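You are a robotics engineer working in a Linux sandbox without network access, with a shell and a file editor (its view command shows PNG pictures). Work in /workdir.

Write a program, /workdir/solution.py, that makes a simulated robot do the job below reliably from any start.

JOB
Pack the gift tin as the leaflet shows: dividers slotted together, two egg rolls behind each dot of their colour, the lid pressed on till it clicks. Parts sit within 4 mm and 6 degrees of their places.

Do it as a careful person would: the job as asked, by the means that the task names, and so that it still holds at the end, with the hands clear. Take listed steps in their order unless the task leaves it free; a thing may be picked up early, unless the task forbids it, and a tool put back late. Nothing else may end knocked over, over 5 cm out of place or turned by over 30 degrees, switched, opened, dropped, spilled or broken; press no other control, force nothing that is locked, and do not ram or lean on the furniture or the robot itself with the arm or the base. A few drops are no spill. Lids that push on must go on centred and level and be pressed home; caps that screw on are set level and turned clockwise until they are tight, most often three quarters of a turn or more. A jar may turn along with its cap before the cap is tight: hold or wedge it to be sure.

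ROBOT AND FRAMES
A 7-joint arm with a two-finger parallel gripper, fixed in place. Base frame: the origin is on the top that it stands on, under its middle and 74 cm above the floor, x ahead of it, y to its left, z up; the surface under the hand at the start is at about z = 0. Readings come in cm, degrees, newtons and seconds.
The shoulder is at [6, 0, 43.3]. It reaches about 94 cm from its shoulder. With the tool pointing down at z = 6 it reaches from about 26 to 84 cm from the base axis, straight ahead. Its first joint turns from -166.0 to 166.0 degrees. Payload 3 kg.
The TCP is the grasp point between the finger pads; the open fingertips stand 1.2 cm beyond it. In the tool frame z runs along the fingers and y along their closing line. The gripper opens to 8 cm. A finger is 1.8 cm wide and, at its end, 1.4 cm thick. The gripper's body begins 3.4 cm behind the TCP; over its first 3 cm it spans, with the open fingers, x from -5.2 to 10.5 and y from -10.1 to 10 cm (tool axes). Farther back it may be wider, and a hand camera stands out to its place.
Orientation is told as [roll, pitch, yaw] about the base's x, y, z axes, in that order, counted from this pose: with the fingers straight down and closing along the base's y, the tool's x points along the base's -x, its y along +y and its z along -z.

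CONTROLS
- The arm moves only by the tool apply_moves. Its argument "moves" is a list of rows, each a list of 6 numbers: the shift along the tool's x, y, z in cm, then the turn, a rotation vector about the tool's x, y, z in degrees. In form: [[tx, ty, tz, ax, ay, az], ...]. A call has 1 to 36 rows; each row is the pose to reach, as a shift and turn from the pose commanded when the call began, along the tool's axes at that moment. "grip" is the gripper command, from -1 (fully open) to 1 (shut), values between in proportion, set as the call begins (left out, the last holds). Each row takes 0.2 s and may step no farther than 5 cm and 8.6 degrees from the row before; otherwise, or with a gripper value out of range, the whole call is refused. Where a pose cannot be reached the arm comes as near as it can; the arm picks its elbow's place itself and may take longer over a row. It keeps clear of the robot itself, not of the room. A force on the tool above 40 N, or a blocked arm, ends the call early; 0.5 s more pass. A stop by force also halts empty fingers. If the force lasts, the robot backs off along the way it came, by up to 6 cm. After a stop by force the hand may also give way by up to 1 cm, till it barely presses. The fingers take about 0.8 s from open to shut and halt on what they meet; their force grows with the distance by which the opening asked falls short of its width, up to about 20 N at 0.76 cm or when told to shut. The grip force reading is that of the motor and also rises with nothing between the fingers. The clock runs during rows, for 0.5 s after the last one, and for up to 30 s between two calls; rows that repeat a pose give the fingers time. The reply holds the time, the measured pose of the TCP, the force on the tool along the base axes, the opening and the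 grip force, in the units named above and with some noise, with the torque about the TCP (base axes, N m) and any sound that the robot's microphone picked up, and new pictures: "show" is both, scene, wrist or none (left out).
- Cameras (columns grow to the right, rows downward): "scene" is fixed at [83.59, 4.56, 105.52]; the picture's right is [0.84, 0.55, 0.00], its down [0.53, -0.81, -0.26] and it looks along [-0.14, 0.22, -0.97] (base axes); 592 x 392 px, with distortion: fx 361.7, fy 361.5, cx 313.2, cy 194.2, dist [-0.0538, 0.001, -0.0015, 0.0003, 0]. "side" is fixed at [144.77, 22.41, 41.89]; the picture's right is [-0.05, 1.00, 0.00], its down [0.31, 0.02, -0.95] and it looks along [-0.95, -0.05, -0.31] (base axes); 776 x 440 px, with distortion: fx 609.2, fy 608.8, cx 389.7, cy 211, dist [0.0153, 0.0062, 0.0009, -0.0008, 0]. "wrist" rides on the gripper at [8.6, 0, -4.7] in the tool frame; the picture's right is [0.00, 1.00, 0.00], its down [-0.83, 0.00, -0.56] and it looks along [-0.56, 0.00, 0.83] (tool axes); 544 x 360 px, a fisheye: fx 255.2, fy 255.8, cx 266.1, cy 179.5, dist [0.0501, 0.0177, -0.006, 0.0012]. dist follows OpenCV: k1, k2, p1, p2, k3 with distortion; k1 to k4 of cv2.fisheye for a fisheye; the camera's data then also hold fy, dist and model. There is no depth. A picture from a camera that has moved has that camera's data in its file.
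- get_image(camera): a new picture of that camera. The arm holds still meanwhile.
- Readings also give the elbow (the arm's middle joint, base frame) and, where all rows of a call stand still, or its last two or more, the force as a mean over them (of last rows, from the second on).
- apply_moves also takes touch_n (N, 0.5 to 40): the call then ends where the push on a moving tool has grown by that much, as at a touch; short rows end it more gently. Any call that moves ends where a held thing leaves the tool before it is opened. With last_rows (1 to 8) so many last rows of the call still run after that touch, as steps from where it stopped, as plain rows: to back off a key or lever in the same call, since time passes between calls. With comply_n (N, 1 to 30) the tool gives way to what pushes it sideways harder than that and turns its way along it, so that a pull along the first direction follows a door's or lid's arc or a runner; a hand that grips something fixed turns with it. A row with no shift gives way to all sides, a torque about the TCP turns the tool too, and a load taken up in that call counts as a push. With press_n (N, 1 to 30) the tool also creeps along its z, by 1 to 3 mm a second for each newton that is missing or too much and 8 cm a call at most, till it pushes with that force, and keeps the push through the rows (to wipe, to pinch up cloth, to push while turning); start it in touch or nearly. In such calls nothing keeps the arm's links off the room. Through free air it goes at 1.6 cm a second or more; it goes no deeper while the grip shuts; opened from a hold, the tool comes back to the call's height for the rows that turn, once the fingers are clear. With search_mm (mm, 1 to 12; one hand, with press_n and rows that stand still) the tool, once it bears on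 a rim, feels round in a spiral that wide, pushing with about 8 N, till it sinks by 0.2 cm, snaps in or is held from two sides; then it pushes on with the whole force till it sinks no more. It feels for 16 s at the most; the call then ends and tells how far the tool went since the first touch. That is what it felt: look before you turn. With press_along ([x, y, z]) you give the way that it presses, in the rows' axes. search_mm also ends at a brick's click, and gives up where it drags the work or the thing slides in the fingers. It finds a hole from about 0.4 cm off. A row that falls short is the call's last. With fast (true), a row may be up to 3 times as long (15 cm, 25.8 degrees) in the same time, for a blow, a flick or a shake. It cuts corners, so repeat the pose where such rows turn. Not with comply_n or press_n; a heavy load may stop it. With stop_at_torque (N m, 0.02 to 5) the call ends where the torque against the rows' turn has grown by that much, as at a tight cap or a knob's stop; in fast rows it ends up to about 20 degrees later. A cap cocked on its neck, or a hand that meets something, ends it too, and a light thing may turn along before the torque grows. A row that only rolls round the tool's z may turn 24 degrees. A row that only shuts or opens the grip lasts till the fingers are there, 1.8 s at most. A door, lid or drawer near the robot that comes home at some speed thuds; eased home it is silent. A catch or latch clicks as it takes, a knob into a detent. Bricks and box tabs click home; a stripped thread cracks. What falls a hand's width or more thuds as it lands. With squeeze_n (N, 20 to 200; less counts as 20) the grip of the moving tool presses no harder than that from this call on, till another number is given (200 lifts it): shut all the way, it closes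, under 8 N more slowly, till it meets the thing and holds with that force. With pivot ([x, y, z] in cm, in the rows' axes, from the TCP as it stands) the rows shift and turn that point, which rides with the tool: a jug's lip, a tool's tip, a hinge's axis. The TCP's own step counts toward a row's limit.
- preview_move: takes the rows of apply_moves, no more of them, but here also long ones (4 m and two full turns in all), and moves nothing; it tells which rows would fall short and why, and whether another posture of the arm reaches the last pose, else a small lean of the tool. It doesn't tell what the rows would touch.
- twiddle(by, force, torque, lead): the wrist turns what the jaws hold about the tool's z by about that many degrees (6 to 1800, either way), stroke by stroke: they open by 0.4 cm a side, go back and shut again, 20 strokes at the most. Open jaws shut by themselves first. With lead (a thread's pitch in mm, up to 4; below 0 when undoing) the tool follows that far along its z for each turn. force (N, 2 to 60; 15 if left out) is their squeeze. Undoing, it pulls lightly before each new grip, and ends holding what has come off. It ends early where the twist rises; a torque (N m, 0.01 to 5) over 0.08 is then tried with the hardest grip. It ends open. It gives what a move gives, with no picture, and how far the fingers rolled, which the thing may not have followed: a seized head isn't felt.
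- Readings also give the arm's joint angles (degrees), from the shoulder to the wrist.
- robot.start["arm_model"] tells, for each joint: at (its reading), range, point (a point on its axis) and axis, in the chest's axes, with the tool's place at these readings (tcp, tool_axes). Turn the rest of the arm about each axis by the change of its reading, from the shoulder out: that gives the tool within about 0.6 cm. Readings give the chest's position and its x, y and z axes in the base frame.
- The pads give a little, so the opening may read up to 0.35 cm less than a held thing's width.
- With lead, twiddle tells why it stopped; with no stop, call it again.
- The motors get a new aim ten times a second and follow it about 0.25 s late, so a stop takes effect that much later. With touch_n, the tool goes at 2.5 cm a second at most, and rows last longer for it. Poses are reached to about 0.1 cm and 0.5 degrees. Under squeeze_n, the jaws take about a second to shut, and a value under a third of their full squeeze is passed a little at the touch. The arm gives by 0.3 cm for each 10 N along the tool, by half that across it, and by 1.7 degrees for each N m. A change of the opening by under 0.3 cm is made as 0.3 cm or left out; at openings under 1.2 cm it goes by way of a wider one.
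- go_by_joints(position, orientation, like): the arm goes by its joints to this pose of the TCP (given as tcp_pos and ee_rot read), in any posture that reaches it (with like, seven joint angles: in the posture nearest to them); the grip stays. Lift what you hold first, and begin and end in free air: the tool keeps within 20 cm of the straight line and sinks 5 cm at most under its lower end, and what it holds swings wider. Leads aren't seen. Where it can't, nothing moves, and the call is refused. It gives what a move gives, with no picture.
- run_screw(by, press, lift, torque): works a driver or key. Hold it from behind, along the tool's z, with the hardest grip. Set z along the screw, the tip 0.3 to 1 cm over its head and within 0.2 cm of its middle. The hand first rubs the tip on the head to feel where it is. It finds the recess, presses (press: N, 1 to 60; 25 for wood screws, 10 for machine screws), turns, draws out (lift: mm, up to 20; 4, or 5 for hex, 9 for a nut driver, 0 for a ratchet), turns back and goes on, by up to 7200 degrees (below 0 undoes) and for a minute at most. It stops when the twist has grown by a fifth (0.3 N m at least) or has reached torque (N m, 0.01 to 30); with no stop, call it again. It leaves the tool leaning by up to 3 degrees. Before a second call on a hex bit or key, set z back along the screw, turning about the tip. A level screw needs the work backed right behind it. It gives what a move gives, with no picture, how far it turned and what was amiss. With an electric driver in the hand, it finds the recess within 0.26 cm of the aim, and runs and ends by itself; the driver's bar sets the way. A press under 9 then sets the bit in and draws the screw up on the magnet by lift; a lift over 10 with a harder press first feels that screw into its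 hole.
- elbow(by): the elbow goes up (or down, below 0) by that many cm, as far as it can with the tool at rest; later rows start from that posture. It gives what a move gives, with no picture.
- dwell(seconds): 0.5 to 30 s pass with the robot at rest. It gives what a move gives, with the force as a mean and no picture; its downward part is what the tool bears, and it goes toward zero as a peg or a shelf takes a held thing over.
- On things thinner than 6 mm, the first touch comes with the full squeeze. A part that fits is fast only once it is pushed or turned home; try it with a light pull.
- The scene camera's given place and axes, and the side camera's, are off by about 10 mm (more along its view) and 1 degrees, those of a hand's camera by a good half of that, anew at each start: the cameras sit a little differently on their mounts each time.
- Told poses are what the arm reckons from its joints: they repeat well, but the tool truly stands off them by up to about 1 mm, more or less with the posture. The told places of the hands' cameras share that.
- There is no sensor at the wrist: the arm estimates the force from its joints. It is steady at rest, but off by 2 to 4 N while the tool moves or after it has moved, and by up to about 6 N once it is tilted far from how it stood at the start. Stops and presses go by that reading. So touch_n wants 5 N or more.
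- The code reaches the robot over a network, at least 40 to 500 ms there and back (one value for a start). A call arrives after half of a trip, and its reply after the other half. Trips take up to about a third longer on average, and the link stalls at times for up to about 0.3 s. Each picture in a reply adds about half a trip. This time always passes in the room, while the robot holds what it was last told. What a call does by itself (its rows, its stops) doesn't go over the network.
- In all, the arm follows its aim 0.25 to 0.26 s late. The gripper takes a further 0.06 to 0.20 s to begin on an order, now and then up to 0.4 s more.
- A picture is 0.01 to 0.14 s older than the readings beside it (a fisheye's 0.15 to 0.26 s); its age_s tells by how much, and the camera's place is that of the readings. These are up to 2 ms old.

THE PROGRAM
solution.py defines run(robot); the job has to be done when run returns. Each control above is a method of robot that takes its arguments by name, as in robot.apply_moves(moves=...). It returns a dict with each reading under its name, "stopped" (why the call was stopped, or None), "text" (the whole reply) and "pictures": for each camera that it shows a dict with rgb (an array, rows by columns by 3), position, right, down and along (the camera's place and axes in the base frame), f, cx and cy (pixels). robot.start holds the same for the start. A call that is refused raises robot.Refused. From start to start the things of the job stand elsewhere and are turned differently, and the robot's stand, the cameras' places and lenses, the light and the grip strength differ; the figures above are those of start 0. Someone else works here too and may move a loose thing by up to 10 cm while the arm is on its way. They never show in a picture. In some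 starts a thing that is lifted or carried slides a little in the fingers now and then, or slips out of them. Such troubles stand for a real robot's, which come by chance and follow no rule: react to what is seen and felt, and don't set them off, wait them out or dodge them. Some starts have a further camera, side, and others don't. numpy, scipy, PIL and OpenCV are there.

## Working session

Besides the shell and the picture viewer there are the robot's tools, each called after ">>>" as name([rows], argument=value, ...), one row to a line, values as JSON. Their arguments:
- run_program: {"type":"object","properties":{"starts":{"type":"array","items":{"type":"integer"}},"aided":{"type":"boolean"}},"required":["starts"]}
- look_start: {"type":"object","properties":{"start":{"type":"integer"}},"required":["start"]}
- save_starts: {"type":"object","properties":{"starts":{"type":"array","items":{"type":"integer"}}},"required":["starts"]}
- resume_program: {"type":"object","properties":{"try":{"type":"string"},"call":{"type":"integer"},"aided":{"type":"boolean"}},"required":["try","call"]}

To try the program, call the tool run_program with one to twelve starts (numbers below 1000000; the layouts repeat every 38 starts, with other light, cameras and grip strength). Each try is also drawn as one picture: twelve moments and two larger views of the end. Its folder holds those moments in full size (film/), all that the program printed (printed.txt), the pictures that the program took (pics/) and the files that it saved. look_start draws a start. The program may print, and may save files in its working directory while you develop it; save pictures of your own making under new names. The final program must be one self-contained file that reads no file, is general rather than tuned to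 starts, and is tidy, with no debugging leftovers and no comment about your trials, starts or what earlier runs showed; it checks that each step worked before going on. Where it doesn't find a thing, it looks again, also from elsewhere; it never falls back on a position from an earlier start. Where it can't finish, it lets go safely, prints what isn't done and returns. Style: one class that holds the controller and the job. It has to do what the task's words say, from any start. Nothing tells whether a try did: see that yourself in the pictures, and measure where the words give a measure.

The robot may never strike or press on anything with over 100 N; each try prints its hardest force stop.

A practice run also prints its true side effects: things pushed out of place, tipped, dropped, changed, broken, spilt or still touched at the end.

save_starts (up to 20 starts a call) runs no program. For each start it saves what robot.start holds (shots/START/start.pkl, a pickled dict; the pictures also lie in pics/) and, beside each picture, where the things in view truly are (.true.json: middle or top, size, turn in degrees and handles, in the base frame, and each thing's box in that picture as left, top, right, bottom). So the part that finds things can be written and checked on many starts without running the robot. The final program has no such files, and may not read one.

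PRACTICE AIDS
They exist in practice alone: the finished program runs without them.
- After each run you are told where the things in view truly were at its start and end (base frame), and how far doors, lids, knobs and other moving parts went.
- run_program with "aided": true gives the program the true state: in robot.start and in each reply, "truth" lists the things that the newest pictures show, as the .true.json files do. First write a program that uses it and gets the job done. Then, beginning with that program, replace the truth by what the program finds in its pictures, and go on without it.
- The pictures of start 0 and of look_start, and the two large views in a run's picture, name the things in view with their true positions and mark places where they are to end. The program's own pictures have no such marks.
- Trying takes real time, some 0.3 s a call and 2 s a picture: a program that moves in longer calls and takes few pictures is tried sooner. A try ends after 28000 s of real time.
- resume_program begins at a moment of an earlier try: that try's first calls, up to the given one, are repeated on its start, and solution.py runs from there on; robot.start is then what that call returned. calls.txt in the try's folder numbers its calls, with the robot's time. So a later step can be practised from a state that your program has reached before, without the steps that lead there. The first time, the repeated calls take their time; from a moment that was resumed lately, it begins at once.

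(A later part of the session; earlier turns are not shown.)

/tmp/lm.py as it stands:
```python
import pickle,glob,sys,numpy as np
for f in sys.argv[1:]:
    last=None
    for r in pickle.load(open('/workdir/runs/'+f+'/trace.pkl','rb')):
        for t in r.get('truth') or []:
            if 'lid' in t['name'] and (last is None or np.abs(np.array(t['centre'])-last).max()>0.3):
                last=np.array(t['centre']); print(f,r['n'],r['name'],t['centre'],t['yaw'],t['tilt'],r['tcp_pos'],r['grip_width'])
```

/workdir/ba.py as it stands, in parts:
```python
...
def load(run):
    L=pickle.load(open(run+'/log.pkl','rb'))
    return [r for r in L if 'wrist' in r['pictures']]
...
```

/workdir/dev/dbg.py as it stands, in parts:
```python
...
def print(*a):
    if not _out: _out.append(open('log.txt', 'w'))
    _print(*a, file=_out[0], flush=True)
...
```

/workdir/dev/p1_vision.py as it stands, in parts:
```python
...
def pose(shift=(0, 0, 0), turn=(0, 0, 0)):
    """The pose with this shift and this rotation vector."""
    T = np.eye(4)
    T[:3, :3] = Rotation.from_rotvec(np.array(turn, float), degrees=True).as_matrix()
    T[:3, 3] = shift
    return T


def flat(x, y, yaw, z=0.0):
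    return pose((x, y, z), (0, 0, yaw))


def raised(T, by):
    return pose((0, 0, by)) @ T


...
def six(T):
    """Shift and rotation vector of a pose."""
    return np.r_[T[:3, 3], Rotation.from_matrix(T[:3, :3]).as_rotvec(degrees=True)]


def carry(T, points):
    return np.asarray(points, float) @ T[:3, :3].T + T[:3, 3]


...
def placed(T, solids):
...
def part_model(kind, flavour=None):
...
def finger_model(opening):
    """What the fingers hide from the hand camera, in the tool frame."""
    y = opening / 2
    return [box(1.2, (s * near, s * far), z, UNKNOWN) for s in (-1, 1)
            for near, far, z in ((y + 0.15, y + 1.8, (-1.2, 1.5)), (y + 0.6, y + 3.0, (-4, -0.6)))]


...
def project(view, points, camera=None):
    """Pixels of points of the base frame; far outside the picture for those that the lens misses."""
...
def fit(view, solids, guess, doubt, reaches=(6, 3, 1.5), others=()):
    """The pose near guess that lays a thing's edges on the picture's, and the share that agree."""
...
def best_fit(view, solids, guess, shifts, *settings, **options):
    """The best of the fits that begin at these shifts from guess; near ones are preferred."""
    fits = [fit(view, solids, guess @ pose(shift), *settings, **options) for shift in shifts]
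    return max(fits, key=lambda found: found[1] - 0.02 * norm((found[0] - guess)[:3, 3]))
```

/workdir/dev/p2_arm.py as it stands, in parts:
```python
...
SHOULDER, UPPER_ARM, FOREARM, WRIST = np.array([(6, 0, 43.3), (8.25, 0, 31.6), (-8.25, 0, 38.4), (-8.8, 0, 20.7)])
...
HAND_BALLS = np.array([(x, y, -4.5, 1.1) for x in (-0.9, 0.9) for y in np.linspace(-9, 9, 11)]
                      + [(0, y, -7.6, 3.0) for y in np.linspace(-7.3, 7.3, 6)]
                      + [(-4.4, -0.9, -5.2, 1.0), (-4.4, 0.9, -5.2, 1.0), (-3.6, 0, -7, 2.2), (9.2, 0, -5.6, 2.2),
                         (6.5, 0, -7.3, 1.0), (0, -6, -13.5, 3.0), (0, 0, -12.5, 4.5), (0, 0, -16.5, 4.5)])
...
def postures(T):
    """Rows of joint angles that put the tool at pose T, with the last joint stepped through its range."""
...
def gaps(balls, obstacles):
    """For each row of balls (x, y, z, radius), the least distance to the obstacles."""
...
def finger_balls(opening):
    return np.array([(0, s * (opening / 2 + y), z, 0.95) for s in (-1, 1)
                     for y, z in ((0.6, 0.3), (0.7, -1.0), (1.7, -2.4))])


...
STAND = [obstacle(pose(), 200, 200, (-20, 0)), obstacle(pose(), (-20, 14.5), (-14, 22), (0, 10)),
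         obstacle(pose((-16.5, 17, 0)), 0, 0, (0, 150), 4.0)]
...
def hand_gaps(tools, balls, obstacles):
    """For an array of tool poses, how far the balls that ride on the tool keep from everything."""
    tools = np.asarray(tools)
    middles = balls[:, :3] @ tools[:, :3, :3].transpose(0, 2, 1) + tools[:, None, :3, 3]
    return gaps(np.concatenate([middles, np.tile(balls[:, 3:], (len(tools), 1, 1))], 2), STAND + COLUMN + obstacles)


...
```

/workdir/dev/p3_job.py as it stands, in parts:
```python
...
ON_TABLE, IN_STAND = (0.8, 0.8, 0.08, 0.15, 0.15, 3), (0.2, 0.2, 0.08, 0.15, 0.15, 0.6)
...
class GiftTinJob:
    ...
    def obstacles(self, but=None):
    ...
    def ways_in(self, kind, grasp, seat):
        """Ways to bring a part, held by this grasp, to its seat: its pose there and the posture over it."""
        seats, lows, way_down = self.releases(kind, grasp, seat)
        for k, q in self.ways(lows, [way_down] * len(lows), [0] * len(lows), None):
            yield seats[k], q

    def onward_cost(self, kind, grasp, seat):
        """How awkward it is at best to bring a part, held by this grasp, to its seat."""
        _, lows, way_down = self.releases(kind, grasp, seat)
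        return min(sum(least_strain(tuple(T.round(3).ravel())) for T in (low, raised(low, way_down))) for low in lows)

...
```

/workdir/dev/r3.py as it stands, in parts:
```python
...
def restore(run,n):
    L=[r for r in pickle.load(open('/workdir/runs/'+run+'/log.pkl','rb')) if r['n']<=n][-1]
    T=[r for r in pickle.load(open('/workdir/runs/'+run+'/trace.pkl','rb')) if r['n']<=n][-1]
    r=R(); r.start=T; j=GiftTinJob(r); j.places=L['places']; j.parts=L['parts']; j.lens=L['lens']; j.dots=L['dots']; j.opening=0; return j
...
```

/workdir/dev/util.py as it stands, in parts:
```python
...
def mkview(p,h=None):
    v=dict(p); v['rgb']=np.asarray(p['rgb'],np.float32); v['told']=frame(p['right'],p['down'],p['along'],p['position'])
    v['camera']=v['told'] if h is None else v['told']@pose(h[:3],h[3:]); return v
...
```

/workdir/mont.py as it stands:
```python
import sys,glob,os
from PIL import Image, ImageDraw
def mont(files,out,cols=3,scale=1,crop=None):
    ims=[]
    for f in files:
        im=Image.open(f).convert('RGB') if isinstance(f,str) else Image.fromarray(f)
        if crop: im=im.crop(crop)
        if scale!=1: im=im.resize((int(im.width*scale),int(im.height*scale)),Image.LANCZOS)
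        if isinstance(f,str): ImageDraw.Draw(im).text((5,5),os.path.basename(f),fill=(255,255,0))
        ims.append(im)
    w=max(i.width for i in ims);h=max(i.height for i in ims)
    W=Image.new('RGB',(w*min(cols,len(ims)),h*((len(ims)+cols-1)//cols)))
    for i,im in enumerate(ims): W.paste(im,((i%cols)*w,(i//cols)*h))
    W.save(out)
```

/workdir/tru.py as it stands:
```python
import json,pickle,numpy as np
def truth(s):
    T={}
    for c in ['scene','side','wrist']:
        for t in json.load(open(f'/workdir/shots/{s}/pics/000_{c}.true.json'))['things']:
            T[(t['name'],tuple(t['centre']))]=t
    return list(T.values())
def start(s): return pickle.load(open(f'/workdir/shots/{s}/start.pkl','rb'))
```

>>> run_program(starts=[2,7,11,21,27,34], aided=true)

```text
start 2: the program ran to its end; ended at 164 s after 97 calls; force stops 0; side effects: none; picture: runs/037_start2/film.png
truly, at the start (base frame, cm): long divider middle [22.3, 25.7, 5.1], turned 9.0 degrees; short divider middle [17.3, 16.3, 5.1], turned 99.0 degrees; short divider middle [21.5, 16.9, 5.1], turned 99.0 degrees; short divider middle [25.6, 17.6, 5.1], turned 99.0 degrees; short divider middle [29.8, 18.2, 5.1], turned 99.0 degrees; plain egg roll middle [74.1, 33.9, 5.1], turned -108.0 degrees; plain egg roll middle [68.0, 30.2, 5.1], turned -61.0 degrees; cocoa egg roll middle [81.1, 25.9, 5.1], turned -14.0 degrees; cocoa egg roll middle [65.4, 36.8, 5.1], turned 33.0 degrees; green tea egg roll middle [63.6, 31.7, 5.1], turned 80.0 degrees; green tea egg roll middle [78.4, 32.4, 5.1], turned 127.0 degrees; strawberry egg roll middle [72.4, 28.8, 5.1], turned 174.0 degrees; strawberry egg roll middle [82.8, 31.0, 5.1], turned -139.0 degrees; black sesame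 egg roll middle [69.7, 35.3, 5.1], turned -92.0 degrees; black sesame egg roll middle [76.7, 27.3, 5.1], turned -45.0 degrees; gift tin lid middle [21.0, 39.8, 2.2], turned 4.0 degrees
truly, at the end (base frame, cm): long divider middle [22.3, 25.7, 5.1], turned 9.0 degrees; short divider middle [17.3, 16.3, 5.1], turned 99.0 degrees; short divider middle [21.5, 16.9, 5.1], turned 99.0 degrees; short divider middle [25.6, 17.6, 5.1], turned 99.0 degrees; short divider middle [29.8, 18.2, 5.1], turned 99.0 degrees; plain egg roll middle [74.1, 33.9, 5.1], turned -108.0 degrees; plain egg roll middle [68.0, 30.2, 5.1], turned -61.0 degrees; cocoa egg roll middle [81.1, 25.9, 5.1], turned -14.0 degrees; cocoa egg roll middle [65.4, 36.8, 5.1], turned 33.0 degrees; green tea egg roll middle [63.6, 31.7, 5.1], turned 80.0 degrees; green tea egg roll middle [78.4, 32.4, 5.1], turned 127.0 degrees; strawberry egg roll middle [72.4, 28.8, 5.1], turned 174.0 degrees; strawberry egg roll middle [82.8, 31.0, 5.1], turned -139.0 degrees; black sesame egg roll middle [69.7, 35.3, 5.1], turned -92.0 degrees; black sesame egg roll middle [76.7, 27.3, 5.1], turned -45.0 degrees; gift tin lid middle [43.0, 26.8, 8.4], turned 0.0 degrees

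start 7: the program ran to its end; ended at 157 s after 94 calls; force stops 0; side effects: none; picture: runs/037_start7/film.png
truly, at the start (base frame, cm): long divider middle [28.0, 33.2, 5.1], turned 5.0 degrees; short divider middle [22.5, 24.1, 5.1], turned 95.0 degrees; short divider middle [26.7, 24.5, 5.1], turned 95.0 degrees; short divider middle [30.9, 24.9, 5.1], turned 95.0 degrees; short divider middle [35.0, 25.3, 5.1], turned 95.0 degrees; plain egg roll middle [80.3, 19.1, 5.1], turned -120.0 degrees; plain egg roll middle [73.7, 16.7, 5.1], turned -73.0 degrees; cocoa egg roll middle [85.6, 9.8, 5.1], turned -26.0 degrees; cocoa egg roll middle [72.4, 23.7, 5.1], turned 21.0 degrees; green tea egg roll middle [69.7, 19.0, 5.1], turned 68.0 degrees; green tea egg roll middle [84.3, 16.8, 5.1], turned 115.0 degrees; strawberry egg roll middle [77.6, 14.4, 5.1], turned 162.0 degrees; strawberry egg roll middle [88.3, 14.5, 5.1], turned -151.0 degrees; black sesame egg roll middle [76.4, 21.4, 5.1], turned -104.0 degrees; black sesame egg roll middle [81.6, 12.1, 5.1], turned -57.0 degrees; gift tin lid middle [30.7, 48.3, 2.2], turned 20.0 degrees
truly, at the end (base frame, cm): long divider middle [28.0, 33.2, 5.1], turned 5.0 degrees; short divider middle [22.5, 24.1, 5.1], turned 95.0 degrees; short divider middle [26.7, 24.5, 5.1], turned 95.0 degrees; short divider middle [30.9, 24.9, 5.1], turned 95.0 degrees; short divider middle [35.0, 25.3, 5.1], turned 95.0 degrees; plain egg roll middle [80.3, 19.1, 5.1], turned -120.0 degrees; plain egg roll middle [73.7, 16.7, 5.1], turned -73.0 degrees; cocoa egg roll middle [85.6, 9.8, 5.1], turned -26.0 degrees; cocoa egg roll middle [72.4, 23.7, 5.1], turned 21.0 degrees; green tea egg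 roll middle [69.7, 19.0, 5.1], turned 68.0 degrees; green tea egg roll middle [84.3, 16.8, 5.1], turned 115.0 degrees; strawberry egg roll middle [77.6, 14.4, 5.1], turned 162.0 degrees; strawberry egg roll middle [88.3, 14.5, 5.1], turned -151.0 degrees; black sesame egg roll middle [76.4, 21.4, 5.1], turned -104.0 degrees; black sesame egg roll middle [81.6, 12.1, 5.1], turned -57.0 degrees; gift tin lid middle [53.1, 26.8, 8.5], turned 0.0 degrees

start 11: the program ran to its end; ended at 185 s after 103 calls; force stops 0; side effects: none; picture: runs/037_start11/film.png
truly, at the start (base frame, cm): long divider middle [29.9, 59.8, 5.1], turned -116.0 degrees; short divider middle [25.1, 69.3, 5.1], turned -26.0 degrees; short divider middle [23.2, 65.5, 5.1], turned -26.0 degrees; short divider middle [21.3, 61.7, 5.1], turned -26.0 degrees; short divider middle [19.5, 58.0, 5.1], turned -26.0 degrees; plain egg roll middle [34.2, 5.4, 5.1], turned 152.0 degrees; plain egg roll middle [31.6, 12.0, 5.1], turned -161.0 degrees; cocoa egg roll middle [25.2, -0.2, 5.1], turned -114.0 degrees; cocoa egg roll middle [38.5, 13.6, 5.1], turned -67.0 degrees; green tea egg roll middle [33.7, 16.1, 5.1], turned -20.0 degrees; green tea egg roll middle [32.1, 1.3, 5.1], turned 27.0 degrees; strawberry egg roll middle [29.4, 7.9, 5.1], turned 74.0 degrees; strawberry egg roll middle [29.9, -2.7, 5.1], turned 121.0 degrees; black sesame egg roll middle [36.4, 9.5, 5.1], turned 168.0 degrees; black sesame egg roll middle [27.3, 3.9, 5.1], turned -145.0 degrees; gift tin lid middle [41.1, 58.9, 2.2], turned -87.0 degrees
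truly, at the end (base frame, cm): long divider middle [29.8, 59.9, 5.1], turned -116.0 degrees; short divider middle [25.1, 69.3, 5.1], turned -26.0 degrees; short divider middle [23.2, 65.5, 5.1], turned -26.0 degrees; short divider middle [21.3, 61.7, 5.1], turned -26.0 degrees; short divider middle [19.5, 58.0, 5.1], turned -26.0 degrees; plain egg roll middle [34.2, 5.4, 5.1], turned 152.0 degrees; plain egg roll middle [31.6, 12.0, 5.1], turned -161.0 degrees; cocoa egg roll middle [25.2, -0.2, 5.1], turned -114.0 degrees; cocoa egg roll middle [38.5, 13.6, 5.1], turned -67.0 degrees; green tea egg roll middle [33.7, 16.1, 5.1], turned -20.0 degrees; green tea egg roll middle [32.1, 1.3, 5.1], turned 27.0 degrees; strawberry egg roll middle [29.4, 7.9, 5.1], turned 74.0 degrees; strawberry egg roll middle [29.9, -2.7, 5.1], turned 121.0 degrees; black sesame egg roll middle [36.4, 9.5, 5.1], turned 168.0 degrees; black sesame egg roll middle [27.3, 3.9, 5.1], turned -145.0 degrees; gift tin lid middle [26.8, 37.0, 8.4], turned -90.0 degrees

start 21: the program ran to its end; ended at 185 s after 94 calls; force stops 0; side effects: none; picture: runs/037_start21/film.png
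truly, at the start (base frame, cm): long divider middle [27.1, 16.3, 5.1], turned 9.0 degrees; short divider middle [22.1, 6.9, 5.1], turned 99.0 degrees; short divider middle [26.3, 7.6, 5.1], turned 99.0 degrees; short divider middle [30.4, 8.2, 5.1], turned 99.0 degrees; short divider middle [34.6, 8.8, 5.1], turned 99.0 degrees; plain egg roll middle [76.8, 14.9, 5.1], turned -71.0 degrees; plain egg roll middle [74.1, 8.3, 5.1], turned -24.0 degrees; cocoa egg roll middle [87.2, 12.7, 5.1], turned 23.0 degrees; cocoa egg roll middle [68.0, 12.0, 5.1], turned 70.0 degrees; green tea egg roll middle [69.8, 6.9, 5.1], turned 117.0 degrees; green tea egg roll middle [81.1, 16.4, 5.1], turned 164.0 degrees; strawberry egg roll middle [78.5, 9.8, 5.1], turned -149.0 degrees; strawberry egg roll middle [85.5, 17.9, 5.1], turned -102.0 degrees; black sesame egg roll middle [72.4, 13.5, 5.1], turned -55.0 degrees; black sesame egg roll middle [82.8, 11.3, 5.1], turned -8.0 degrees; gift tin lid middle [24.2, 28.2, 2.2], turned 14.0 degrees
truly, at the end (base frame, cm): long divider middle [27.1, 16.3, 5.1], turned 9.0 degrees; short divider middle [22.1, 6.9, 5.1], turned 99.0 degrees; short divider middle [26.3, 7.6, 5.1], turned 99.0 degrees; short divider middle [30.4, 8.2, 5.1], turned 99.0 degrees; short divider middle [34.6, 8.8, 5.1], turned 99.0 degrees; plain egg roll middle [76.8, 14.9, 5.1], turned -71.0 degrees; plain egg roll middle [74.1, 8.3, 5.1], turned -24.0 degrees; cocoa egg roll middle [87.2, 12.7, 5.1], turned 23.0 degrees; cocoa egg roll middle [68.0, 12.0, 5.1], turned 70.0 degrees; green tea egg roll middle [69.8, 6.9, 5.1], turned 117.0 degrees; green tea egg roll middle [81.1, 16.4, 5.1], turned 164.0 degrees; strawberry egg roll middle [78.5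, 9.8, 5.1], turned -149.0 degrees; strawberry egg roll middle [85.5, 17.9, 5.1], turned -102.0 degrees; black sesame egg roll middle [72.4, 13.5, 5.1], turned -55.0 degrees; black sesame egg roll middle [82.8, 11.3, 5.1], turned -8.0 degrees; gift tin lid middle [48.0, 21.8, 8.5], turned 0.0 degrees

start 27: the program ran to its end; ended at 191 s after 120 calls; force stops 0; side effects: none; picture: runs/037_start27/film.png
truly, at the start (base frame, cm): long divider middle [44.3, 11.3, 5.1], turned -132.0 degrees; short divider middle [42.1, 21.7, 5.1], turned -42.0 degrees; short divider middle [39.3, 18.5, 5.1], turned -42.0 degrees; short divider middle [36.5, 15.4, 5.1], turned -42.0 degrees; short divider middle [33.7, 12.2, 5.1], turned -42.0 degrees; plain egg roll middle [19.6, -34.1, 5.1], turned 168.0 degrees; plain egg roll middle [15.2, -28.5, 5.1], turned -145.0 degrees; cocoa egg roll middle [12.4, -42.0, 5.1], turned -98.0 degrees; cocoa egg roll middle [21.5, -25.1, 5.1], turned -51.0 degrees; green tea egg roll middle [16.2, -24.0, 5.1], turned -4.0 degrees; green tea egg roll middle [18.7, -38.6, 5.1], turned 43.0 degrees; strawberry egg roll middle [14.3, -33.0, 5.1], turned 90.0 degrees; strawberry egg roll middle [17.7, -43.1, 5.1], turned 137.0 degrees; black sesame egg roll middle [20.5, -29.6, 5.1], turned -176.0 degrees; black sesame egg roll middle [13.4, -37.5, 5.1], turned -129.0 degrees; gift tin lid middle [51.0, 4.0, 2.2], turned -112.0 degrees
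truly, at the end (base frame, cm): long divider middle [44.3, 11.3, 5.1], turned -132.0 degrees; short divider middle [42.1, 21.7, 5.1], turned -42.0 degrees; short divider middle [39.3, 18.5, 5.1], turned -42.0 degrees; short divider middle [36.5, 15.4, 5.1], turned -42.0 degrees; short divider middle [33.7, 12.2, 5.1], turned -42.0 degrees; plain egg roll middle [19.6, -34.1, 5.1], turned 168.0 degrees; plain egg roll middle [15.2, -28.5, 5.1], turned -145.0 degrees; cocoa egg roll middle [12.4, -42.0, 5.1], turned -98.0 degrees; cocoa egg roll middle [21.5, -25.1, 5.1], turned -51.0 degrees; green tea egg roll middle [16.2, -24.0, 5.1], turned -4.0 degrees; green tea egg roll middle [18.7, -38.6, 5.1], turned 43.0 degrees; strawberry egg roll middle [14.3, -33.0, 5.1], turned 90.0 degrees; strawberry egg roll middle [17.7, -43.1, 5.1], turned 137.0 degrees; black sesame egg roll middle [20.5, -29.6, 5.1], turned -176.0 degrees; black sesame egg roll middle [13.4, -37.5, 5.1], turned -129.0 degrees; gift tin lid middle [30.9, -7.0, 8.4], turned -135.0 degrees

start 34: the program ran to its end; ended at 166 s after 97 calls; force stops 0; side effects: none; picture: runs/037_start34/film.png
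truly, at the start (base frame, cm): long divider middle [35.8, 1.5, 5.1], turned -52.0 degrees; short divider middle [25.2, 1.2, 5.1], turned 38.0 degrees; short divider middle [27.8, -2.1, 5.1], turned 38.0 degrees; short divider middle [30.4, -5.4, 5.1], turned 38.0 degrees; short divider middle [33.0, -8.7, 5.1], turned 38.0 degrees; plain egg roll middle [57.5, -40.7, 5.1], turned -142.0 degrees; plain egg roll middle [50.4, -40.4, 5.1], turned -95.0 degrees; cocoa egg roll middle [58.9, -51.2, 5.1], turned -48.0 degrees; cocoa egg roll middle [51.8, -33.4, 5.1], turned -1.0 degrees; green tea egg roll middle [47.5, -36.7, 5.1], turned 46.0 degrees; green tea egg roll middle [60.3, -44.3, 5.1], turned 93.0 degrees; strawberry egg roll middle [53.2, -44.0, 5.1], turned 140.0 degrees; strawberry egg roll middle [63.1, -47.9, 5.1], turned -173.0 degrees; black sesame egg roll middle [54.6, -37.0, 5.1], turned -126.0 degrees; black sesame egg roll middle [56.0, -47.6, 5.1], turned -79.0 degrees; gift tin lid middle [39.9, 9.4, 2.2], turned -39.0 degrees
truly, at the end (base frame, cm): long divider middle [35.8, 1.5, 5.1], turned -52.0 degrees; short divider middle [25.2, 1.2, 5.1], turned 38.0 degrees; short divider middle [27.8, -2.1, 5.1], turned 38.0 degrees; short divider middle [30.4, -5.4, 5.1], turned 38.0 degrees; short divider middle [33.0, -8.7, 5.1], turned 38.0 degrees; plain egg roll middle [57.5, -40.7, 5.1], turned -142.0 degrees; plain egg roll middle [50.4, -40.4, 5.1], turned -95.0 degrees; cocoa egg roll middle [58.9, -51.2, 5.1], turned -48.0 degrees; cocoa egg roll middle [51.8, -33.4, 5.1], turned -1.0 degrees; green tea egg roll middle [47.5, -36.7, 5.1], turned 46.0 degrees; green tea egg roll middle [60.3, -44.3, 5.1], turned 93.0 degrees;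 strawberry egg roll middle [53.2, -44.0, 5.1], turned 140.0 degrees; strawberry egg roll middle [63.1, -47.9, 5.1], turned -173.0 degrees; black sesame egg roll middle [54.6, -37.0, 5.1], turned -126.0 degrees; black sesame egg roll middle [56.0, -47.6, 5.1], turned -79.0 degrees; gift tin lid middle [49.4, -18.6, 8.4], turned -45.0 degrees
```

```bash
cd /workdir; grep -h "UNDER" runs/037*/log.txt; cd dev; cat > /tmp/uh.py <<'E'
import sys; sys.path.insert(0,'/workdir/dev')
from util import *
import glob
from multiprocessing import Pool
def one(f):
    out=[]; ims=[]
    for L in pickle.load(open(f,'rb')):
        if 'probe' not in L: continue
        v=mkview(L['pic']); v['camera']=v['told']@L['lens']; hid=placed(L['hand'],finger_model(8))
        W=L['places']['lid']; d=L['probe']; old=W@flat(d[0],d[1],0)
        t=time.process_time()
        shifts=[(x,0,0) for x in np.arange(-12,13)*0.6]
        T,share=best_fit(v,part_model('lid'),old,shifts,ON_TABLE,(8,4,1.5),hid)
        T0,s0=fit(v,part_model('lid'),old,ON_TABLE,(8,4,1.5),hid)
        out.append('%s probe %s share %.2f (stay %.2f) shift %s -> %s %.1fs'%(f[14:25],d,share,s0,six(inv(old)@T)[:2],'STILL' if share>0.38 and norm((T-old)[:2,3])<0.6 else 'moved',time.process_time()-t))
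        ims.append(L['pic']['rgb'])
    return out,ims
if __name__=='__main__':
    R=Pool(6).map(one,sorted(glob.glob('/workdir/runs/037*/log.pkl')))
    for o,_ in R: print('\n'.join(o))
    ims=R[3][1][:8]; ims+= [0*ims[0]]*(8-len(ims))
    cv2.imwrite('/workdir/v/uh.png',cv2.resize(np.vstack([np.hstack(ims[:4]),np.hstack(ims[4:])])[...,::-1],None,fx=0.7,fy=0.7))
E
OMP_NUM_THREADS=1 timeout 300 python /tmp/uh.py
```

```text
[#25 t67] UNDER True [0.85] true-belief [ 0.06  0.09 -0.04] dyaw 0.2 tilt 0(0.0)
[#75 t128] UNDER True [0.89] true-belief [ 0.06  0.09 -0.04] dyaw 0.4 tilt 0(0.0)
[#25 t69] UNDER True [0.85] true-belief [-0.   -0.08 -0.04] dyaw -0.4 tilt 0(0.0)
[#24 t75] UNDER True [0.8] true-belief [-0.16  0.11 -0.02] dyaw -0.2 tilt 0(0.0)
[#45 t99] UNDER True [0.76] true-belief [-0.14 -0.03 -0.02] dyaw -0.0 tilt 0(0.0)
[#22 t58] UNDER True [0.9] true-belief [ 0.12  0.04 -0.01] dyaw 0.1 tilt 0(0.0)
[#23 t63] UNDER True [0.83] true-belief [ 0.06 -0.13 -0.  ] dyaw -0.6 tilt 0(0.0)
037_start11 probe (1.2, 0) share 0.86 (stay 0.60) shift [-1.18  0.01] -> moved 3.3s
037_start11 probe (-1.5, 0) share 0.84 (stay 0.55) shift [1.51 0.02] -> moved 3.3s
037_start11 probe (3, 0) share 0.90 (stay 0.48) shift [-2.96 -0.  ] -> moved 3.3s
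037_start11 probe (-3, 0) share 0.79 (stay 0.48) shift [ 3. -0.] -> moved 3.2s
037_start11 probe (5, 0) share 0.93 (stay 0.41) shift [-4.96 -0.  ] -> moved 3.1s
037_start11 probe (7.5, 0) share 0.93 (stay 0.28) shift [-7.46 -0.02] -> moved 3.2s
037_start11 probe (0, 1.2) share 0.26 (stay 0.26) shift [ 0.01 -0.07] -> moved 3.4s
037_start11 probe (2, -2) share 0.29 (stay 0.16) shift [-1.95 -0.02] -> moved 3.4s
037_start2/ probe (1.2, 0) share 0.82 (stay 0.57) shift [-1.19  0.02] -> moved 3.4s
037_start2/ probe (-1.5, 0) share 0.85 (stay 0.55) shift [1.46 0.01] -> moved 3.5s
037_start2/ probe (3, 0) share 0.88 (stay 0.46) shift [-3.    0.02] -> moved 3.4s
037_start2/ probe (-3, 0) share 0.84 (stay 0.55) shift [ 2.96 -0.01] -> moved 3.4s
037_start2/ probe (5, 0) share 0.85 (stay 0.34) shift [-5.04  0.  ] -> moved 3.3s
037_start2/ probe (-5.5, 0) share 0.85 (stay 0.39) shift [ 5.43 -0.  ] -> moved 3.5s
037_start2/ probe (7.5, 0) share 0.80 (stay 0.23) shift [-7.54  0.  ] -> moved 3.5s
037_start2/ probe (-8, 0) share 0.94 (stay 0.26) shift [ 7.9  -0.03] -> moved 3.5s
037_start2/ probe (0, 1.2) share 0.23 (stay 0.23) shift [-0.01 -0.08] -> moved 3.4s
037_start2/ probe (2, -2) share 0.25 (stay 0.12) shift [-2.01  0.02] -> moved 3.4s
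037_start2/ probe (-3, 4) share 0.21 (stay 0.16) shift [2.73 0.27] -> moved 3.5s
037_start21 probe (1.2, 0) share 0.80 (stay 0.66) shift [-1.23  0.03] -> moved 4.0s
037_start21 probe (-1.5, 0) share 0.87 (stay 0.54) shift [1.47 0.02] -> moved 3.8s
037_start21 probe (3, 0) share 0.81 (stay 0.52) shift [-3.    0.01] -> moved 3.7s
037_start21 probe (-3, 0) share 0.87 (stay 0.47) shift [2.99 0.02] -> moved 3.7s
037_start21 probe (5, 0) share 0.86 (stay 0.36) shift [-5.    0.02] -> moved 3.8s
037_start21 probe (-5.5, 0) share 0.87 (stay 0.35) shift [5.49 0.03] -> moved 3.9s
037_start21 probe (7.5, 0) share 0.88 (stay 0.20) shift [-7.49  0.  ] -> moved 3.9s
037_start21 probe (-8, 0) share 0.70 (stay 0.23) shift [7.21 0.03] -> moved 3.8s
037_start21 probe (0, 1.2) share 0.24 (stay 0.24) shift [-0.02 -0.06] -> moved 3.6s
037_start21 probe (2, -2) share 0.23 (stay 0.15) shift [-1.99  0.02] -> moved 3.9s
037_start21 probe (-3, 4) share 0.36 (stay 0.17) shift [2.97 0.27] -> moved 3.8s
037_start27 probe (1.2, 0) share 0.80 (stay 0.57) shift [-1.15  0.02] -> moved 3.0s
037_start27 probe (-1.5, 0) share 0.80 (stay 0.56) shift [1.53 0.02] -> moved 3.0s
037_start27 probe (3, 0) share 0.84 (stay 0.44) shift [-2.95  0.01] -> moved 3.1s
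037_start27 probe (-3, 0) share 0.79 (stay 0.46) shift [3.02 0.03] -> moved 3.0s
037_start27 probe (5, 0) share 0.90 (stay 0.40) shift [-4.85 -0.02] -> moved 2.7s
037_start27 probe (-5.5, 0) share 0.82 (stay 0.34) shift [ 5.49 -0.  ] -> moved 2.8s
037_start27 probe (7.5, 0) share 0.93 (stay 0.22) shift [-7.43  0.02] -> moved 3.0s
037_start27 probe (-8, 0) share 0.77 (stay 0.20) shift [ 7.81 -0.  ] -> moved 3.1s
037_start27 probe (0, 1.2) share 0.19 (stay 0.19) shift [ 0.06 -0.05] -> moved 3.1s
037_start27 probe (2, -2) share 0.28 (stay 0.21) shift [-1.96  0.02] -> moved 3.0s
037_start27 probe (-3, 4) share 0.24 (stay 0.19) shift [2.81 0.25] -> moved 2.8s
037_start34 probe (1.2, 0) share 0.89 (stay 0.76) shift [-1.22 -0.  ] -> moved 3.8s
037_start34 probe (-1.5, 0) share 0.86 (stay 0.75) shift [ 1.51 -0.01] -> moved 3.9s
037_start34 probe (3, 0) share 0.83 (stay 0.60) shift [-3.04 -0.01] -> moved 3.8s
037_start34 probe (-3, 0) share 0.84 (stay 0.68) shift [ 3. -0.] -> moved 3.6s
037_start34 probe (5, 0) share 0.83 (stay 0.46) shift [-5.   -0.01] -> moved 3.7s
037_start34 probe (-5.5, 0) share 0.84 (stay 0.51) shift [ 5.5 -0. ] -> moved 3.9s
037_start34 probe (7.5, 0) share 0.81 (stay 0.29) shift [-7.49  0.  ] -> moved 3.8s
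037_start34 probe (-8, 0) share 0.62 (stay 0.32) shift [7.27 0.  ] -> moved 3.7s
037_start34 probe (0, 1.2) share 0.15 (stay 0.14) shift [-0.05 -0.08] -> moved 3.4s
037_start34 probe (2, -2) share 0.08 (stay 0.04) shift [-1.53  0.  ] -> moved 3.8s
037_start34 probe (-3, 4) share 0.25 (stay 0.25) shift [ 0.05 -0.01] -> moved 3.5s
037_start7/ probe (1.2, 0) share 0.81 (stay 0.57) shift [-1.2   0.05] -> moved 3.5s
037_start7/ probe (-1.5, 0) share 0.83 (stay 0.54) shift [1.49 0.04] -> moved 3.5s
037_start7/ probe (3, 0) share 0.84 (stay 0.45) shift [-2.98  0.04] -> moved 3.4s
037_start7/ probe (-3, 0) share 0.81 (stay 0.53) shift [2.99 0.06] -> moved 3.4s
037_start7/ probe (5, 0) share 0.82 (stay 0.36) shift [-5.03  0.02] -> moved 3.2s
037_start7/ probe (-5.5, 0) share 0.86 (stay 0.39) shift [5.47 0.06] -> moved 3.5s
037_start7/ probe (7.5, 0) share 0.78 (stay 0.23) shift [-7.51  0.03] -> moved 3.5s
037_start7/ probe (-8, 0) share 0.92 (stay 0.28) shift [7.95 0.05] -> moved 3.5s
037_start7/ probe (0, 1.2) share 0.22 (stay 0.22) shift [-0.02 -0.05] -> moved 3.3s
037_start7/ probe (2, -2) share 0.24 (stay 0.12) shift [-1.99  0.02] -> moved 3.2s
037_start7/ probe (-3, 4) share 0.19 (stay 0.19) shift [0.24 0.29] -> moved 3.5s
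```

View /workdir/v/uh.png

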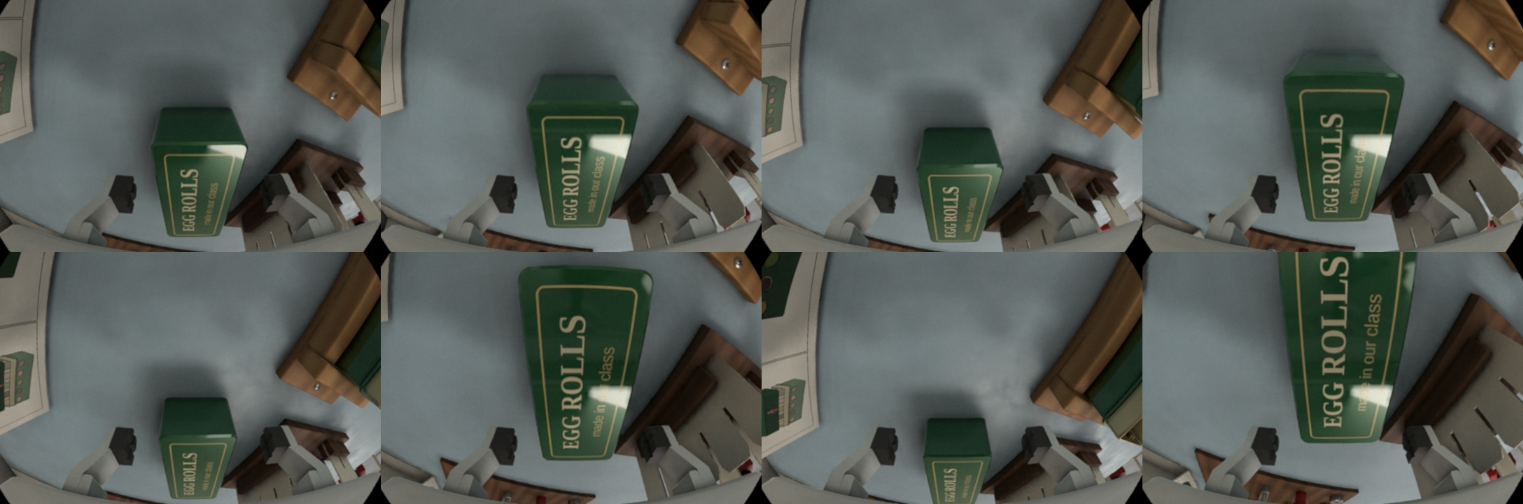

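```bash
cd /workdir; grep -c UNDER runs/037*/log.txt; for s in 11 21 27; do grep -A30 "TAKE lid" runs/037_start$s/log.txt | cut -c1-210 | head -24; echo; done; python /tmp/lm.py 037_start11 037_start21 037_start27 | cut -c1-120
```

```text
runs/037_start11/log.txt:2
runs/037_start2/log.txt:1
runs/037_start21/log.txt:1
runs/037_start27/log.txt:1
runs/037_start34/log.txt:1
runs/037_start7/log.txt:1
[#20 t58] TAKE lid None [41.   59.    0.02]
[#23 t63] track lid  True [0.89, 0.55] [0.05 0.01 0.05 0.   0.   0.03]
[#25 t67] UNDER True [0.85] true-belief [ 0.06  0.09 -0.04] dyaw 0.2 tilt 0(0.0)
  #64 apply t111 [-0.01 -0.42 -3.48 -0.   -0.   -0.  ] p[41.13 56.87  7.18] F[-2.   1.1 -1.5] w4.70/0.1 stopped in row 9: the held thing left the tool; the commanded pose is now the measured one  
[#68 t117] taken None w 8.0 0.0 tilt -0 [1.95 0.01 3.67] [ 55.  42.   4. 101. -15.  34. -22.]
[#68 t117] RECOVER lid
[#70 t120] track lid  True [0.86, 0.52] [0.15 0.42 0.01 0.   0.   5.78]
[#70 t120] shows lid True [0.86]  true-belief [ 0.04  0.06 -0.05] dyaw 0.4 tilt 0(0.0)
[#70 t120] TAKE lid None [41.43 58.83  0.07]
[#73 t124] track lid  True [0.94, 0.57] [-0.02 -0.03 -0.01  0.    0.    0.  ]
[#75 t128] UNDER True [0.89] true-belief [ 0.06  0.09 -0.04] dyaw 0.4 tilt 0(0.0)
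[#81 t142] taken hand w 5.86 19.9 tilt 12 [-2.   -0.    2.92] [ 64.  54.  -3.  77.  -5.  59. -34.]
[#85 t147] track tin  True [0.97] [ 0.04  0.    0.01  0.   -0.   -0.  ]
[#85 t147] in_hand [0.87, 0.67] [0.01 0.04 0.01 0.84 0.3  0.1 ] | before true-belief [ 0.09  0.04 -0.1 ] dyaw -0.3 tilt 0(0.2) | after true-belief [ 0.06  0.03 -0.11] dyaw -0.4 tilt 0(1.1)
[#99 t175] track tin  True [0.8] [-0.   -0.02  0.18  0.04 -0.06 -0.09]
  #101 apply t182 [-0.02 -0.    5.23  0.   -0.    0.  ] p[26.89 37.04 11.74] F[-0.4  0.2  1.1] w0.00/26.7 stopped in row 22: the force on the tool changed by as much as was asked; the commanded po snap 
[#102 t183] press True z 11.74 true-belief [ 0.06  0.06 -0.16] dyaw 0.0 tilt 0(0.1)
[#103 t185] END

[#19 t64] TAKE lid None [24.36 28.21  0.  ]
[#22 t71] track lid  True [0.89, 0.62] [ 0.   -0.07  0.04  0.    0.    0.  ]
[#24 t75] UNDER True [0.8] true-belief [-0.16  0.11 -0.02] dyaw -0.2 tilt 0(0.0)
[#75 t144] taken hand w 5.87 15.6 tilt 0 [-0.01 -0.    2.92] [  21.   13.   24.  162.  -44.    8. -105.]
[#79 t149] track tin  True [0.42] [ 0.02  0.03  0.   -0.   -0.02 -0.08]
[#79 t149] in_hand [0.8, 0.42] [ 0.01 -0.01 -0.   -0.12 -0.19 -0.03] | before true-belief [-0.12  0.08 -0.06] dyaw 0.1 tilt 0(0.2) | after true-belief [-0.12  0.09 -0.06] dyaw 0.1 tilt 0(0.4)
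  #85 apply t167 [0 0 0 0 0 0] p[48.09 21.81  9.09] F[ 0.7  0.8 -0.7] w7.98/0.0  snap 
[#90 t175] track tin  True [0.83] [ 0.04  0.01  0.15  0.02 -0.02 -0.14]
  #92 apply t182 [ 0.07 -0.03  5.24 -0.   -0.   -0.  ] p[48.21 21.92 11.86] F[1.3 0.4 3.1] w0.00/10.1 stopped in row 22: the force on the tool changed by as much as was asked; the commanded po  
[#93 t183] press True z 11.86 true-belief [-0.14  0.05 -0.03] dyaw 0.2 tilt 0(0.0)
[#94 t185] END

[#39 t89] TAKE lid None [51.03  3.84  0.02]
[#42 t94] track lid  True [0.79, 0.09] [ 0.01 -0.06  0.02  0.    0.   -0.03]
[#45 t99] UNDER True [0.76] true-belief [-0.14 -0.03 -0.02] dyaw -0.0 tilt 0(0.0)
[#96 t153] taken hand w 5.88 20.7 tilt 0 [ 3.53 -0.    2.87] [ -8.  19.   7. 148. -10.  14. -60.]
  #97 REFUSED go_by_joints it found no way there; nothing [ -8.  19.   7. 148. -10.  14. -60.] [  33.   11.  -65.  155. -153.  -23.   79.]
  #99 REFUSED go_by_joints it found no way there; nothing [ 13.  15. -29. 151. -80.  -5.   8.] [  33.   11.  -65.  155. -153.  -23.   79.]
[#104 t161] track tin  True [0.5] [ 0.06  0.03 -0.01  0.    0.01 -0.18]
[#104 t161] in_hand [0.89, 0.58] [ 0.11 -0.01 -0.01 -0.14 -0.08 -0.03] | before true-belief [-0.06 -0.06 -0.06] dyaw -0.2 tilt 0(0.1) | after true-belief [-0.17 -0.06 -0.05] dyaw -0.2 tilt 0(0.2)
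  #110 apply t175 [ 0.07 -0.05  0.21  0.   -0.    0.  ] p[28.51 -9.47  9.24] F[-0.2 -1.7  3.2] w5.88/20.8 stopped in row 2: the force on the tool changed by as much as was asked; the commanded pos  
[#116 t182] track tin  True [0.77] [ 0.    0.03  0.14 -0.03 -0.02  0.01]
  #118 apply t188 [-0.01  0.05  5.26 -0.    0.   -0.  ] p[30.81 -6.93 11.74] F[-0.2  0.   5. ] w0.00/15.5 stopped in row 22: the force on the tool changed by as much as was asked; the commanded po snap 
[#119 t190] press True z 11.74 true-belief [-0.   -0.13 -0.1 ] dyaw 0.2 tilt 0(0.0)
[#120 t191] END

037_start11 2 go_by_joints [41.1, 58.9, 2.2] -87.0 0 [41.42, 12.84, 46.9] 8.0
037_start11 64 apply_moves [41.5, 58.8, 2.2] -81.0 0 [41.13, 56.87, 7.18] 4.7
037_start11 80 apply_moves [41.4, 58.8, 5.6] -81.0 0 [41.13, 60.76, 6.46] 5.86
037_start11 81 apply_moves [41.4, 58.8, 13.7] -81.0 0 [41.04, 60.78, 14.47] 5.86
037_start11 82 go_by_joints [26.8, 37.1, 19.6] -90.0 0 [26.73, 39.07, 20.41] 5.86
037_start11 83 go_by_joints [26.8, 37.1, 14.6] -90.0 0 [26.76, 39.11, 15.4] 5.86
037_start11 86 apply_moves [26.7, 37.0, 13.1] -90.0 1 [26.72, 38.98, 13.89] 5.86
037_start11 90 apply_moves [26.8, 36.9, 10.2] -90.0 1 [26.82, 38.93, 10.94] 5.86
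037_start11 91 apply_moves [26.7, 37.0, 8.8] -90.0 1 [26.74, 39.03, 9.61] 5.86
037_start11 93 apply_moves [26.8, 37.0, 8.5] -90.0 1 [26.84, 39.05, 9.27] 5.86
037_start21 2 go_by_joints [24.2, 28.2, 2.2] 14.0 0 [49.41, 16.87, 20.8] 8.0
037_start21 74 apply_moves [24.3, 28.1, 5.7] 14.0 0 [24.37, 28.16, 6.43] 5.87
037_start21 75 apply_moves [24.3, 28.1, 13.7] 14.0 0 [24.41, 28.16, 14.44] 5.87
037_start21 76 go_by_joints [48.0, 21.7, 19.6] 0.0 0 [48.12, 21.68, 20.42] 5.87
037_start21 77 go_by_joints [48.0, 21.7, 14.6] 0.0 0 [48.07, 21.69, 15.38] 5.87
037_start21 80 apply_moves [48.0, 21.8, 13.1] 0.0 0 [48.04, 21.85, 13.91] 5.87
037_start21 81 apply_moves [48.0, 21.8, 10.2] 0.0 0 [48.1, 21.86, 11.03] 5.87
037_start21 82 apply_moves [47.9, 21.8, 8.8] 0.0 0 [48.03, 21.84, 9.6] 5.87
037_start21 84 apply_moves [48.0, 21.8, 8.5] 0.0 0 [48.07, 21.81, 9.27] 5.87
037_start27 2 go_by_joints [51.0, 4.0, 2.2] -112.0 0 [35.59, -10.54, 20.76] 8.0
037_start27 95 apply_moves [50.9, 4.0, 5.6] -112.0 0 [49.6, 0.7, 6.38] 5.88
037_start27 96 apply_moves [51.0, 4.0, 13.7] -112.0 0 [49.66, 0.69, 14.48] 5.88
037_start27 98 go_by_joints [48.9, -0.8, 16.9] -122.0 16 [46.88, -3.77, 17.43] 5.88
037_start27 100 go_by_joints [41.5, -2.5, 18.1] -127.0 12 [39.24, -5.29, 18.53] 5.88
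037_start27 101 go_by_joints [31.0, -7.0, 19.7] -135.0 0 [28.46, -9.47, 20.42] 5.88
037_start27 102 go_by_joints [31.0, -7.0, 14.6] -135.0 0 [28.48, -9.51, 15.36] 5.88
037_start27 105 apply_moves [31.1, -7.0, 13.1] -135.0 0 [28.55, -9.44, 13.87] 5.88
037_start27 107 apply_moves [31.0, -6.9, 10.2] -135.0 0 [28.49, -9.36, 10.99] 5.88
037_start27 108 apply_moves [31.0, -7.0, 8.9] -135.0 0 [28.48, -9.47, 9.6] 5.88
037_start27 109 apply_moves [31.0, -6.8, 8.5] -135.0 0 [28.52, -9.32, 9.28] 5.88
```

```bash
cd /workdir/dev; cat > /tmp/lr.py <<'E'
import sys; sys.path.insert(0,'/workdir/dev')
from r3 import *
import glob,os
from multiprocessing import Pool
def one(run):
    LL=pickle.load(open('/workdir/runs/'+run+'/log.pkl','rb'))
    LL=[L for L in LL if L['parts'][-1]['on']=='lid' and all(p['on']=='tin' for p in L['parts'][:-1])]
    if len(LL)<2: return run,[]
    j=restore(run,LL[-1]['n']); j.opening=8; P=j.parts[-1]; home=j.places['lid']; rng=np.random.default_rng(1); out=[]
    seat=flat(0,0,0,6.2)
    ring=np.array([(x,y,1,0) for x in np.linspace(-6.9,6.9,9) for y in (-2.9,0,2.9)])
    for it in range(60):
        if len(out)>=14: break
        a=rng.uniform(0,2*np.pi); d=rng.uniform(4,10)
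        T=pose((d*np.cos(a),d*np.sin(a),0))@home@flat(0,0,rng.uniform(-10,10))
        if gaps(np.c_[carry(T,ring[:,:3]),ring[:,3]],STAND[1:]+j.obstacles(but='lid'))<1.0: continue
        j.places['lid']=T; t=time.process_time()
        costs,grasps=zip(*[(c+j.onward_cost('lid',G,seat),G) for c,G in j.grasps('lid')])
        ways=j.ways([T@G for G in grasps],[11.5]*len(grasps),costs,8)
        w=next(((k,q) for k,q in ways if next(j.ways_in('lid',grasps[k],seat),None)),None)
        why=''
        if w is None:
            lows=[T@G for G in grasps]; ob=j.obstacles()
            hg=np.array([hand_gaps([raised(l,z) for z in np.linspace(0,11.5,4)],HAND_BALLS,ob).min() for l in lows]); fg=np.array([hand_gaps([l],finger_balls(8),ob).min() for l in lows])
            why='hand %.1f fing %.1f both %d reach %d r%.0f'%(hg.max(),fg.max(),((hg>.2)&(fg>.1)).sum(),sum(len(postures(l))>0 for l in lows),norm((T[:3,3]-SHOULDER)[:2]))
        out.append((w is not None,six(inv(j.places['leaflet'])@T)[[0,1,5]].round(0),why, None if w is None else six(grasps[w[0]]).round(1)))
    return run,out
if __name__=='__main__':
    runs=[os.path.basename(os.path.dirname(f)) for f in sorted(glob.glob('/workdir/runs/03[36]*/log.pkl'))]
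    R=Pool(12).map(one,runs); n=0;g=0
    for run,o in R:
        print(run,sum(x[0] for x in o),len(o)); n+=len(o); g+=sum(x[0] for x in o)
        for x in [x for x in o if not x[0]][:4]: print('     ',x[1],x[2])
    print(g,n)
E
nproc; OMP_NUM_THREADS=1 timeout 400 python /tmp/lr.py
```

```text
2
033_start58 14 14
033_start61 14 14
033_start63 11 14
      [-37.   2.  12.] hand -1.9 fing 0.6 both 0 reach 200 r53
      [-34.   1.  26.] hand 0.2 fing 0.8 both 0 reach 200 r53
      [-31.   3.  22.] hand -1.0 fing 0.8 both 0 reach 200 r55
033_start66 14 14
033_start68 13 14
      [-37. -14. -29.] hand 0.2 fing 0.8 both 0 reach 200 r30
033_start70 14 14
033_start71 14 14
033_start72 14 14
033_start74 14 14
033_start77 14 14
033_start79 14 14
033_start81 14 14
036_start100 14 14
036_start101 12 14
      [-37.   1.  12.] hand -1.7 fing 0.7 both 0 reach 200 r53
      [-31.   3.  22.] hand -0.9 fing 0.8 both 0 reach 200 r55
036_start102 14 14
036_start103 14 14
036_start104 14 14
036_start105 14 14
036_start106 14 14
036_start107 14 14
036_start108 0 0
036_start109 14 14
036_start110 14 14
036_start115 14 14
316 322
```

```bash
cd /workdir/dev; cat > /tmp/ov.py <<'E'
import sys; sys.path.insert(0,'/workdir/dev')
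from util import *
ims=[]
for run in ('035_start95','035_start89'):
    for L in pickle.load(open('/workdir/runs/'+run+'/log.pkl','rb')):
        t=[t for t in L['truth'] if 'lid' in t['name']]
        if t and t[0]['tilt']>170:
            v=mkview(L['pic']); v['camera']=v['told']@L['lens']; p=project(v,np.array(t[0]['centre'])); d=norm(v['camera'][:3,3]-t[0]['centre'])
            print(run,L['n'],p,d)
            if d<40 and 20<p[0]<520 and 10<p[1]<340: ims.append(L['pic']['rgb'])
ims=ims[:6]; ims+=[0*ims[0]]*(6-len(ims))
cv2.imwrite('/workdir/v/ov.png',np.vstack([np.hstack(ims[:3]),np.hstack(ims[3:])])[...,::-1])
E
python /tmp/ov.py
```

```text
035_start95 568 [354.85 198.63] 22.24363044374284
035_start95 570 [357.83 123.87] 19.072073147518765
035_start95 572 [192.61 309.52] 35.16357913697695
035_start95 574 [374.38 289.75] 34.96165010652801
035_start95 576 [300.15 109.26] 26.146487268764425
035_start95 578 [316.3  195.08] 36.71282669807605
035_start95 582 [431.44 146.29] 63.35715296844651
035_start95 585 [226.17 207.58] 55.50996379942142
035_start95 589 [-10000. -10000.] 82.83623890506581
035_start95 592 [331.11 204.84] 56.225912695307784
035_start95 595 [480.79  52.65] 73.9228302006534
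035_start95 599 [119.31 156.99] 61.37233313738395
035_start95 603 [-10000. -10000.] 92.47815689706643
035_start89 552 [335.71 -31.14] 17.997156907226774
035_start89 554 [139.38   2.29] 19.0657939940231
035_start89 556 [ 82.04 199.14] 35.53705463770774
035_start89 558 [178.34 316.07] 36.48091064342897
035_start89 560 [147.68  83.43] 26.713480899150213
035_start89 562 [337.12  88.1 ] 33.87611365057845
035_start89 567 [404.98 217.65] 65.43560330092963
035_start89 570 [156.51 237.09] 63.37551234018176
035_start89 574 [508.9  28. ] 86.7391047337548
035_start89 577 [271.95 258.83] 60.62155581734892
035_start89 580 [487.84 123.36] 76.26845379473886
035_start89 584 [ 56.45 151.59] 73.01220012531466
035_start89 588 [-10000. -10000.] 99.52516605215445
```

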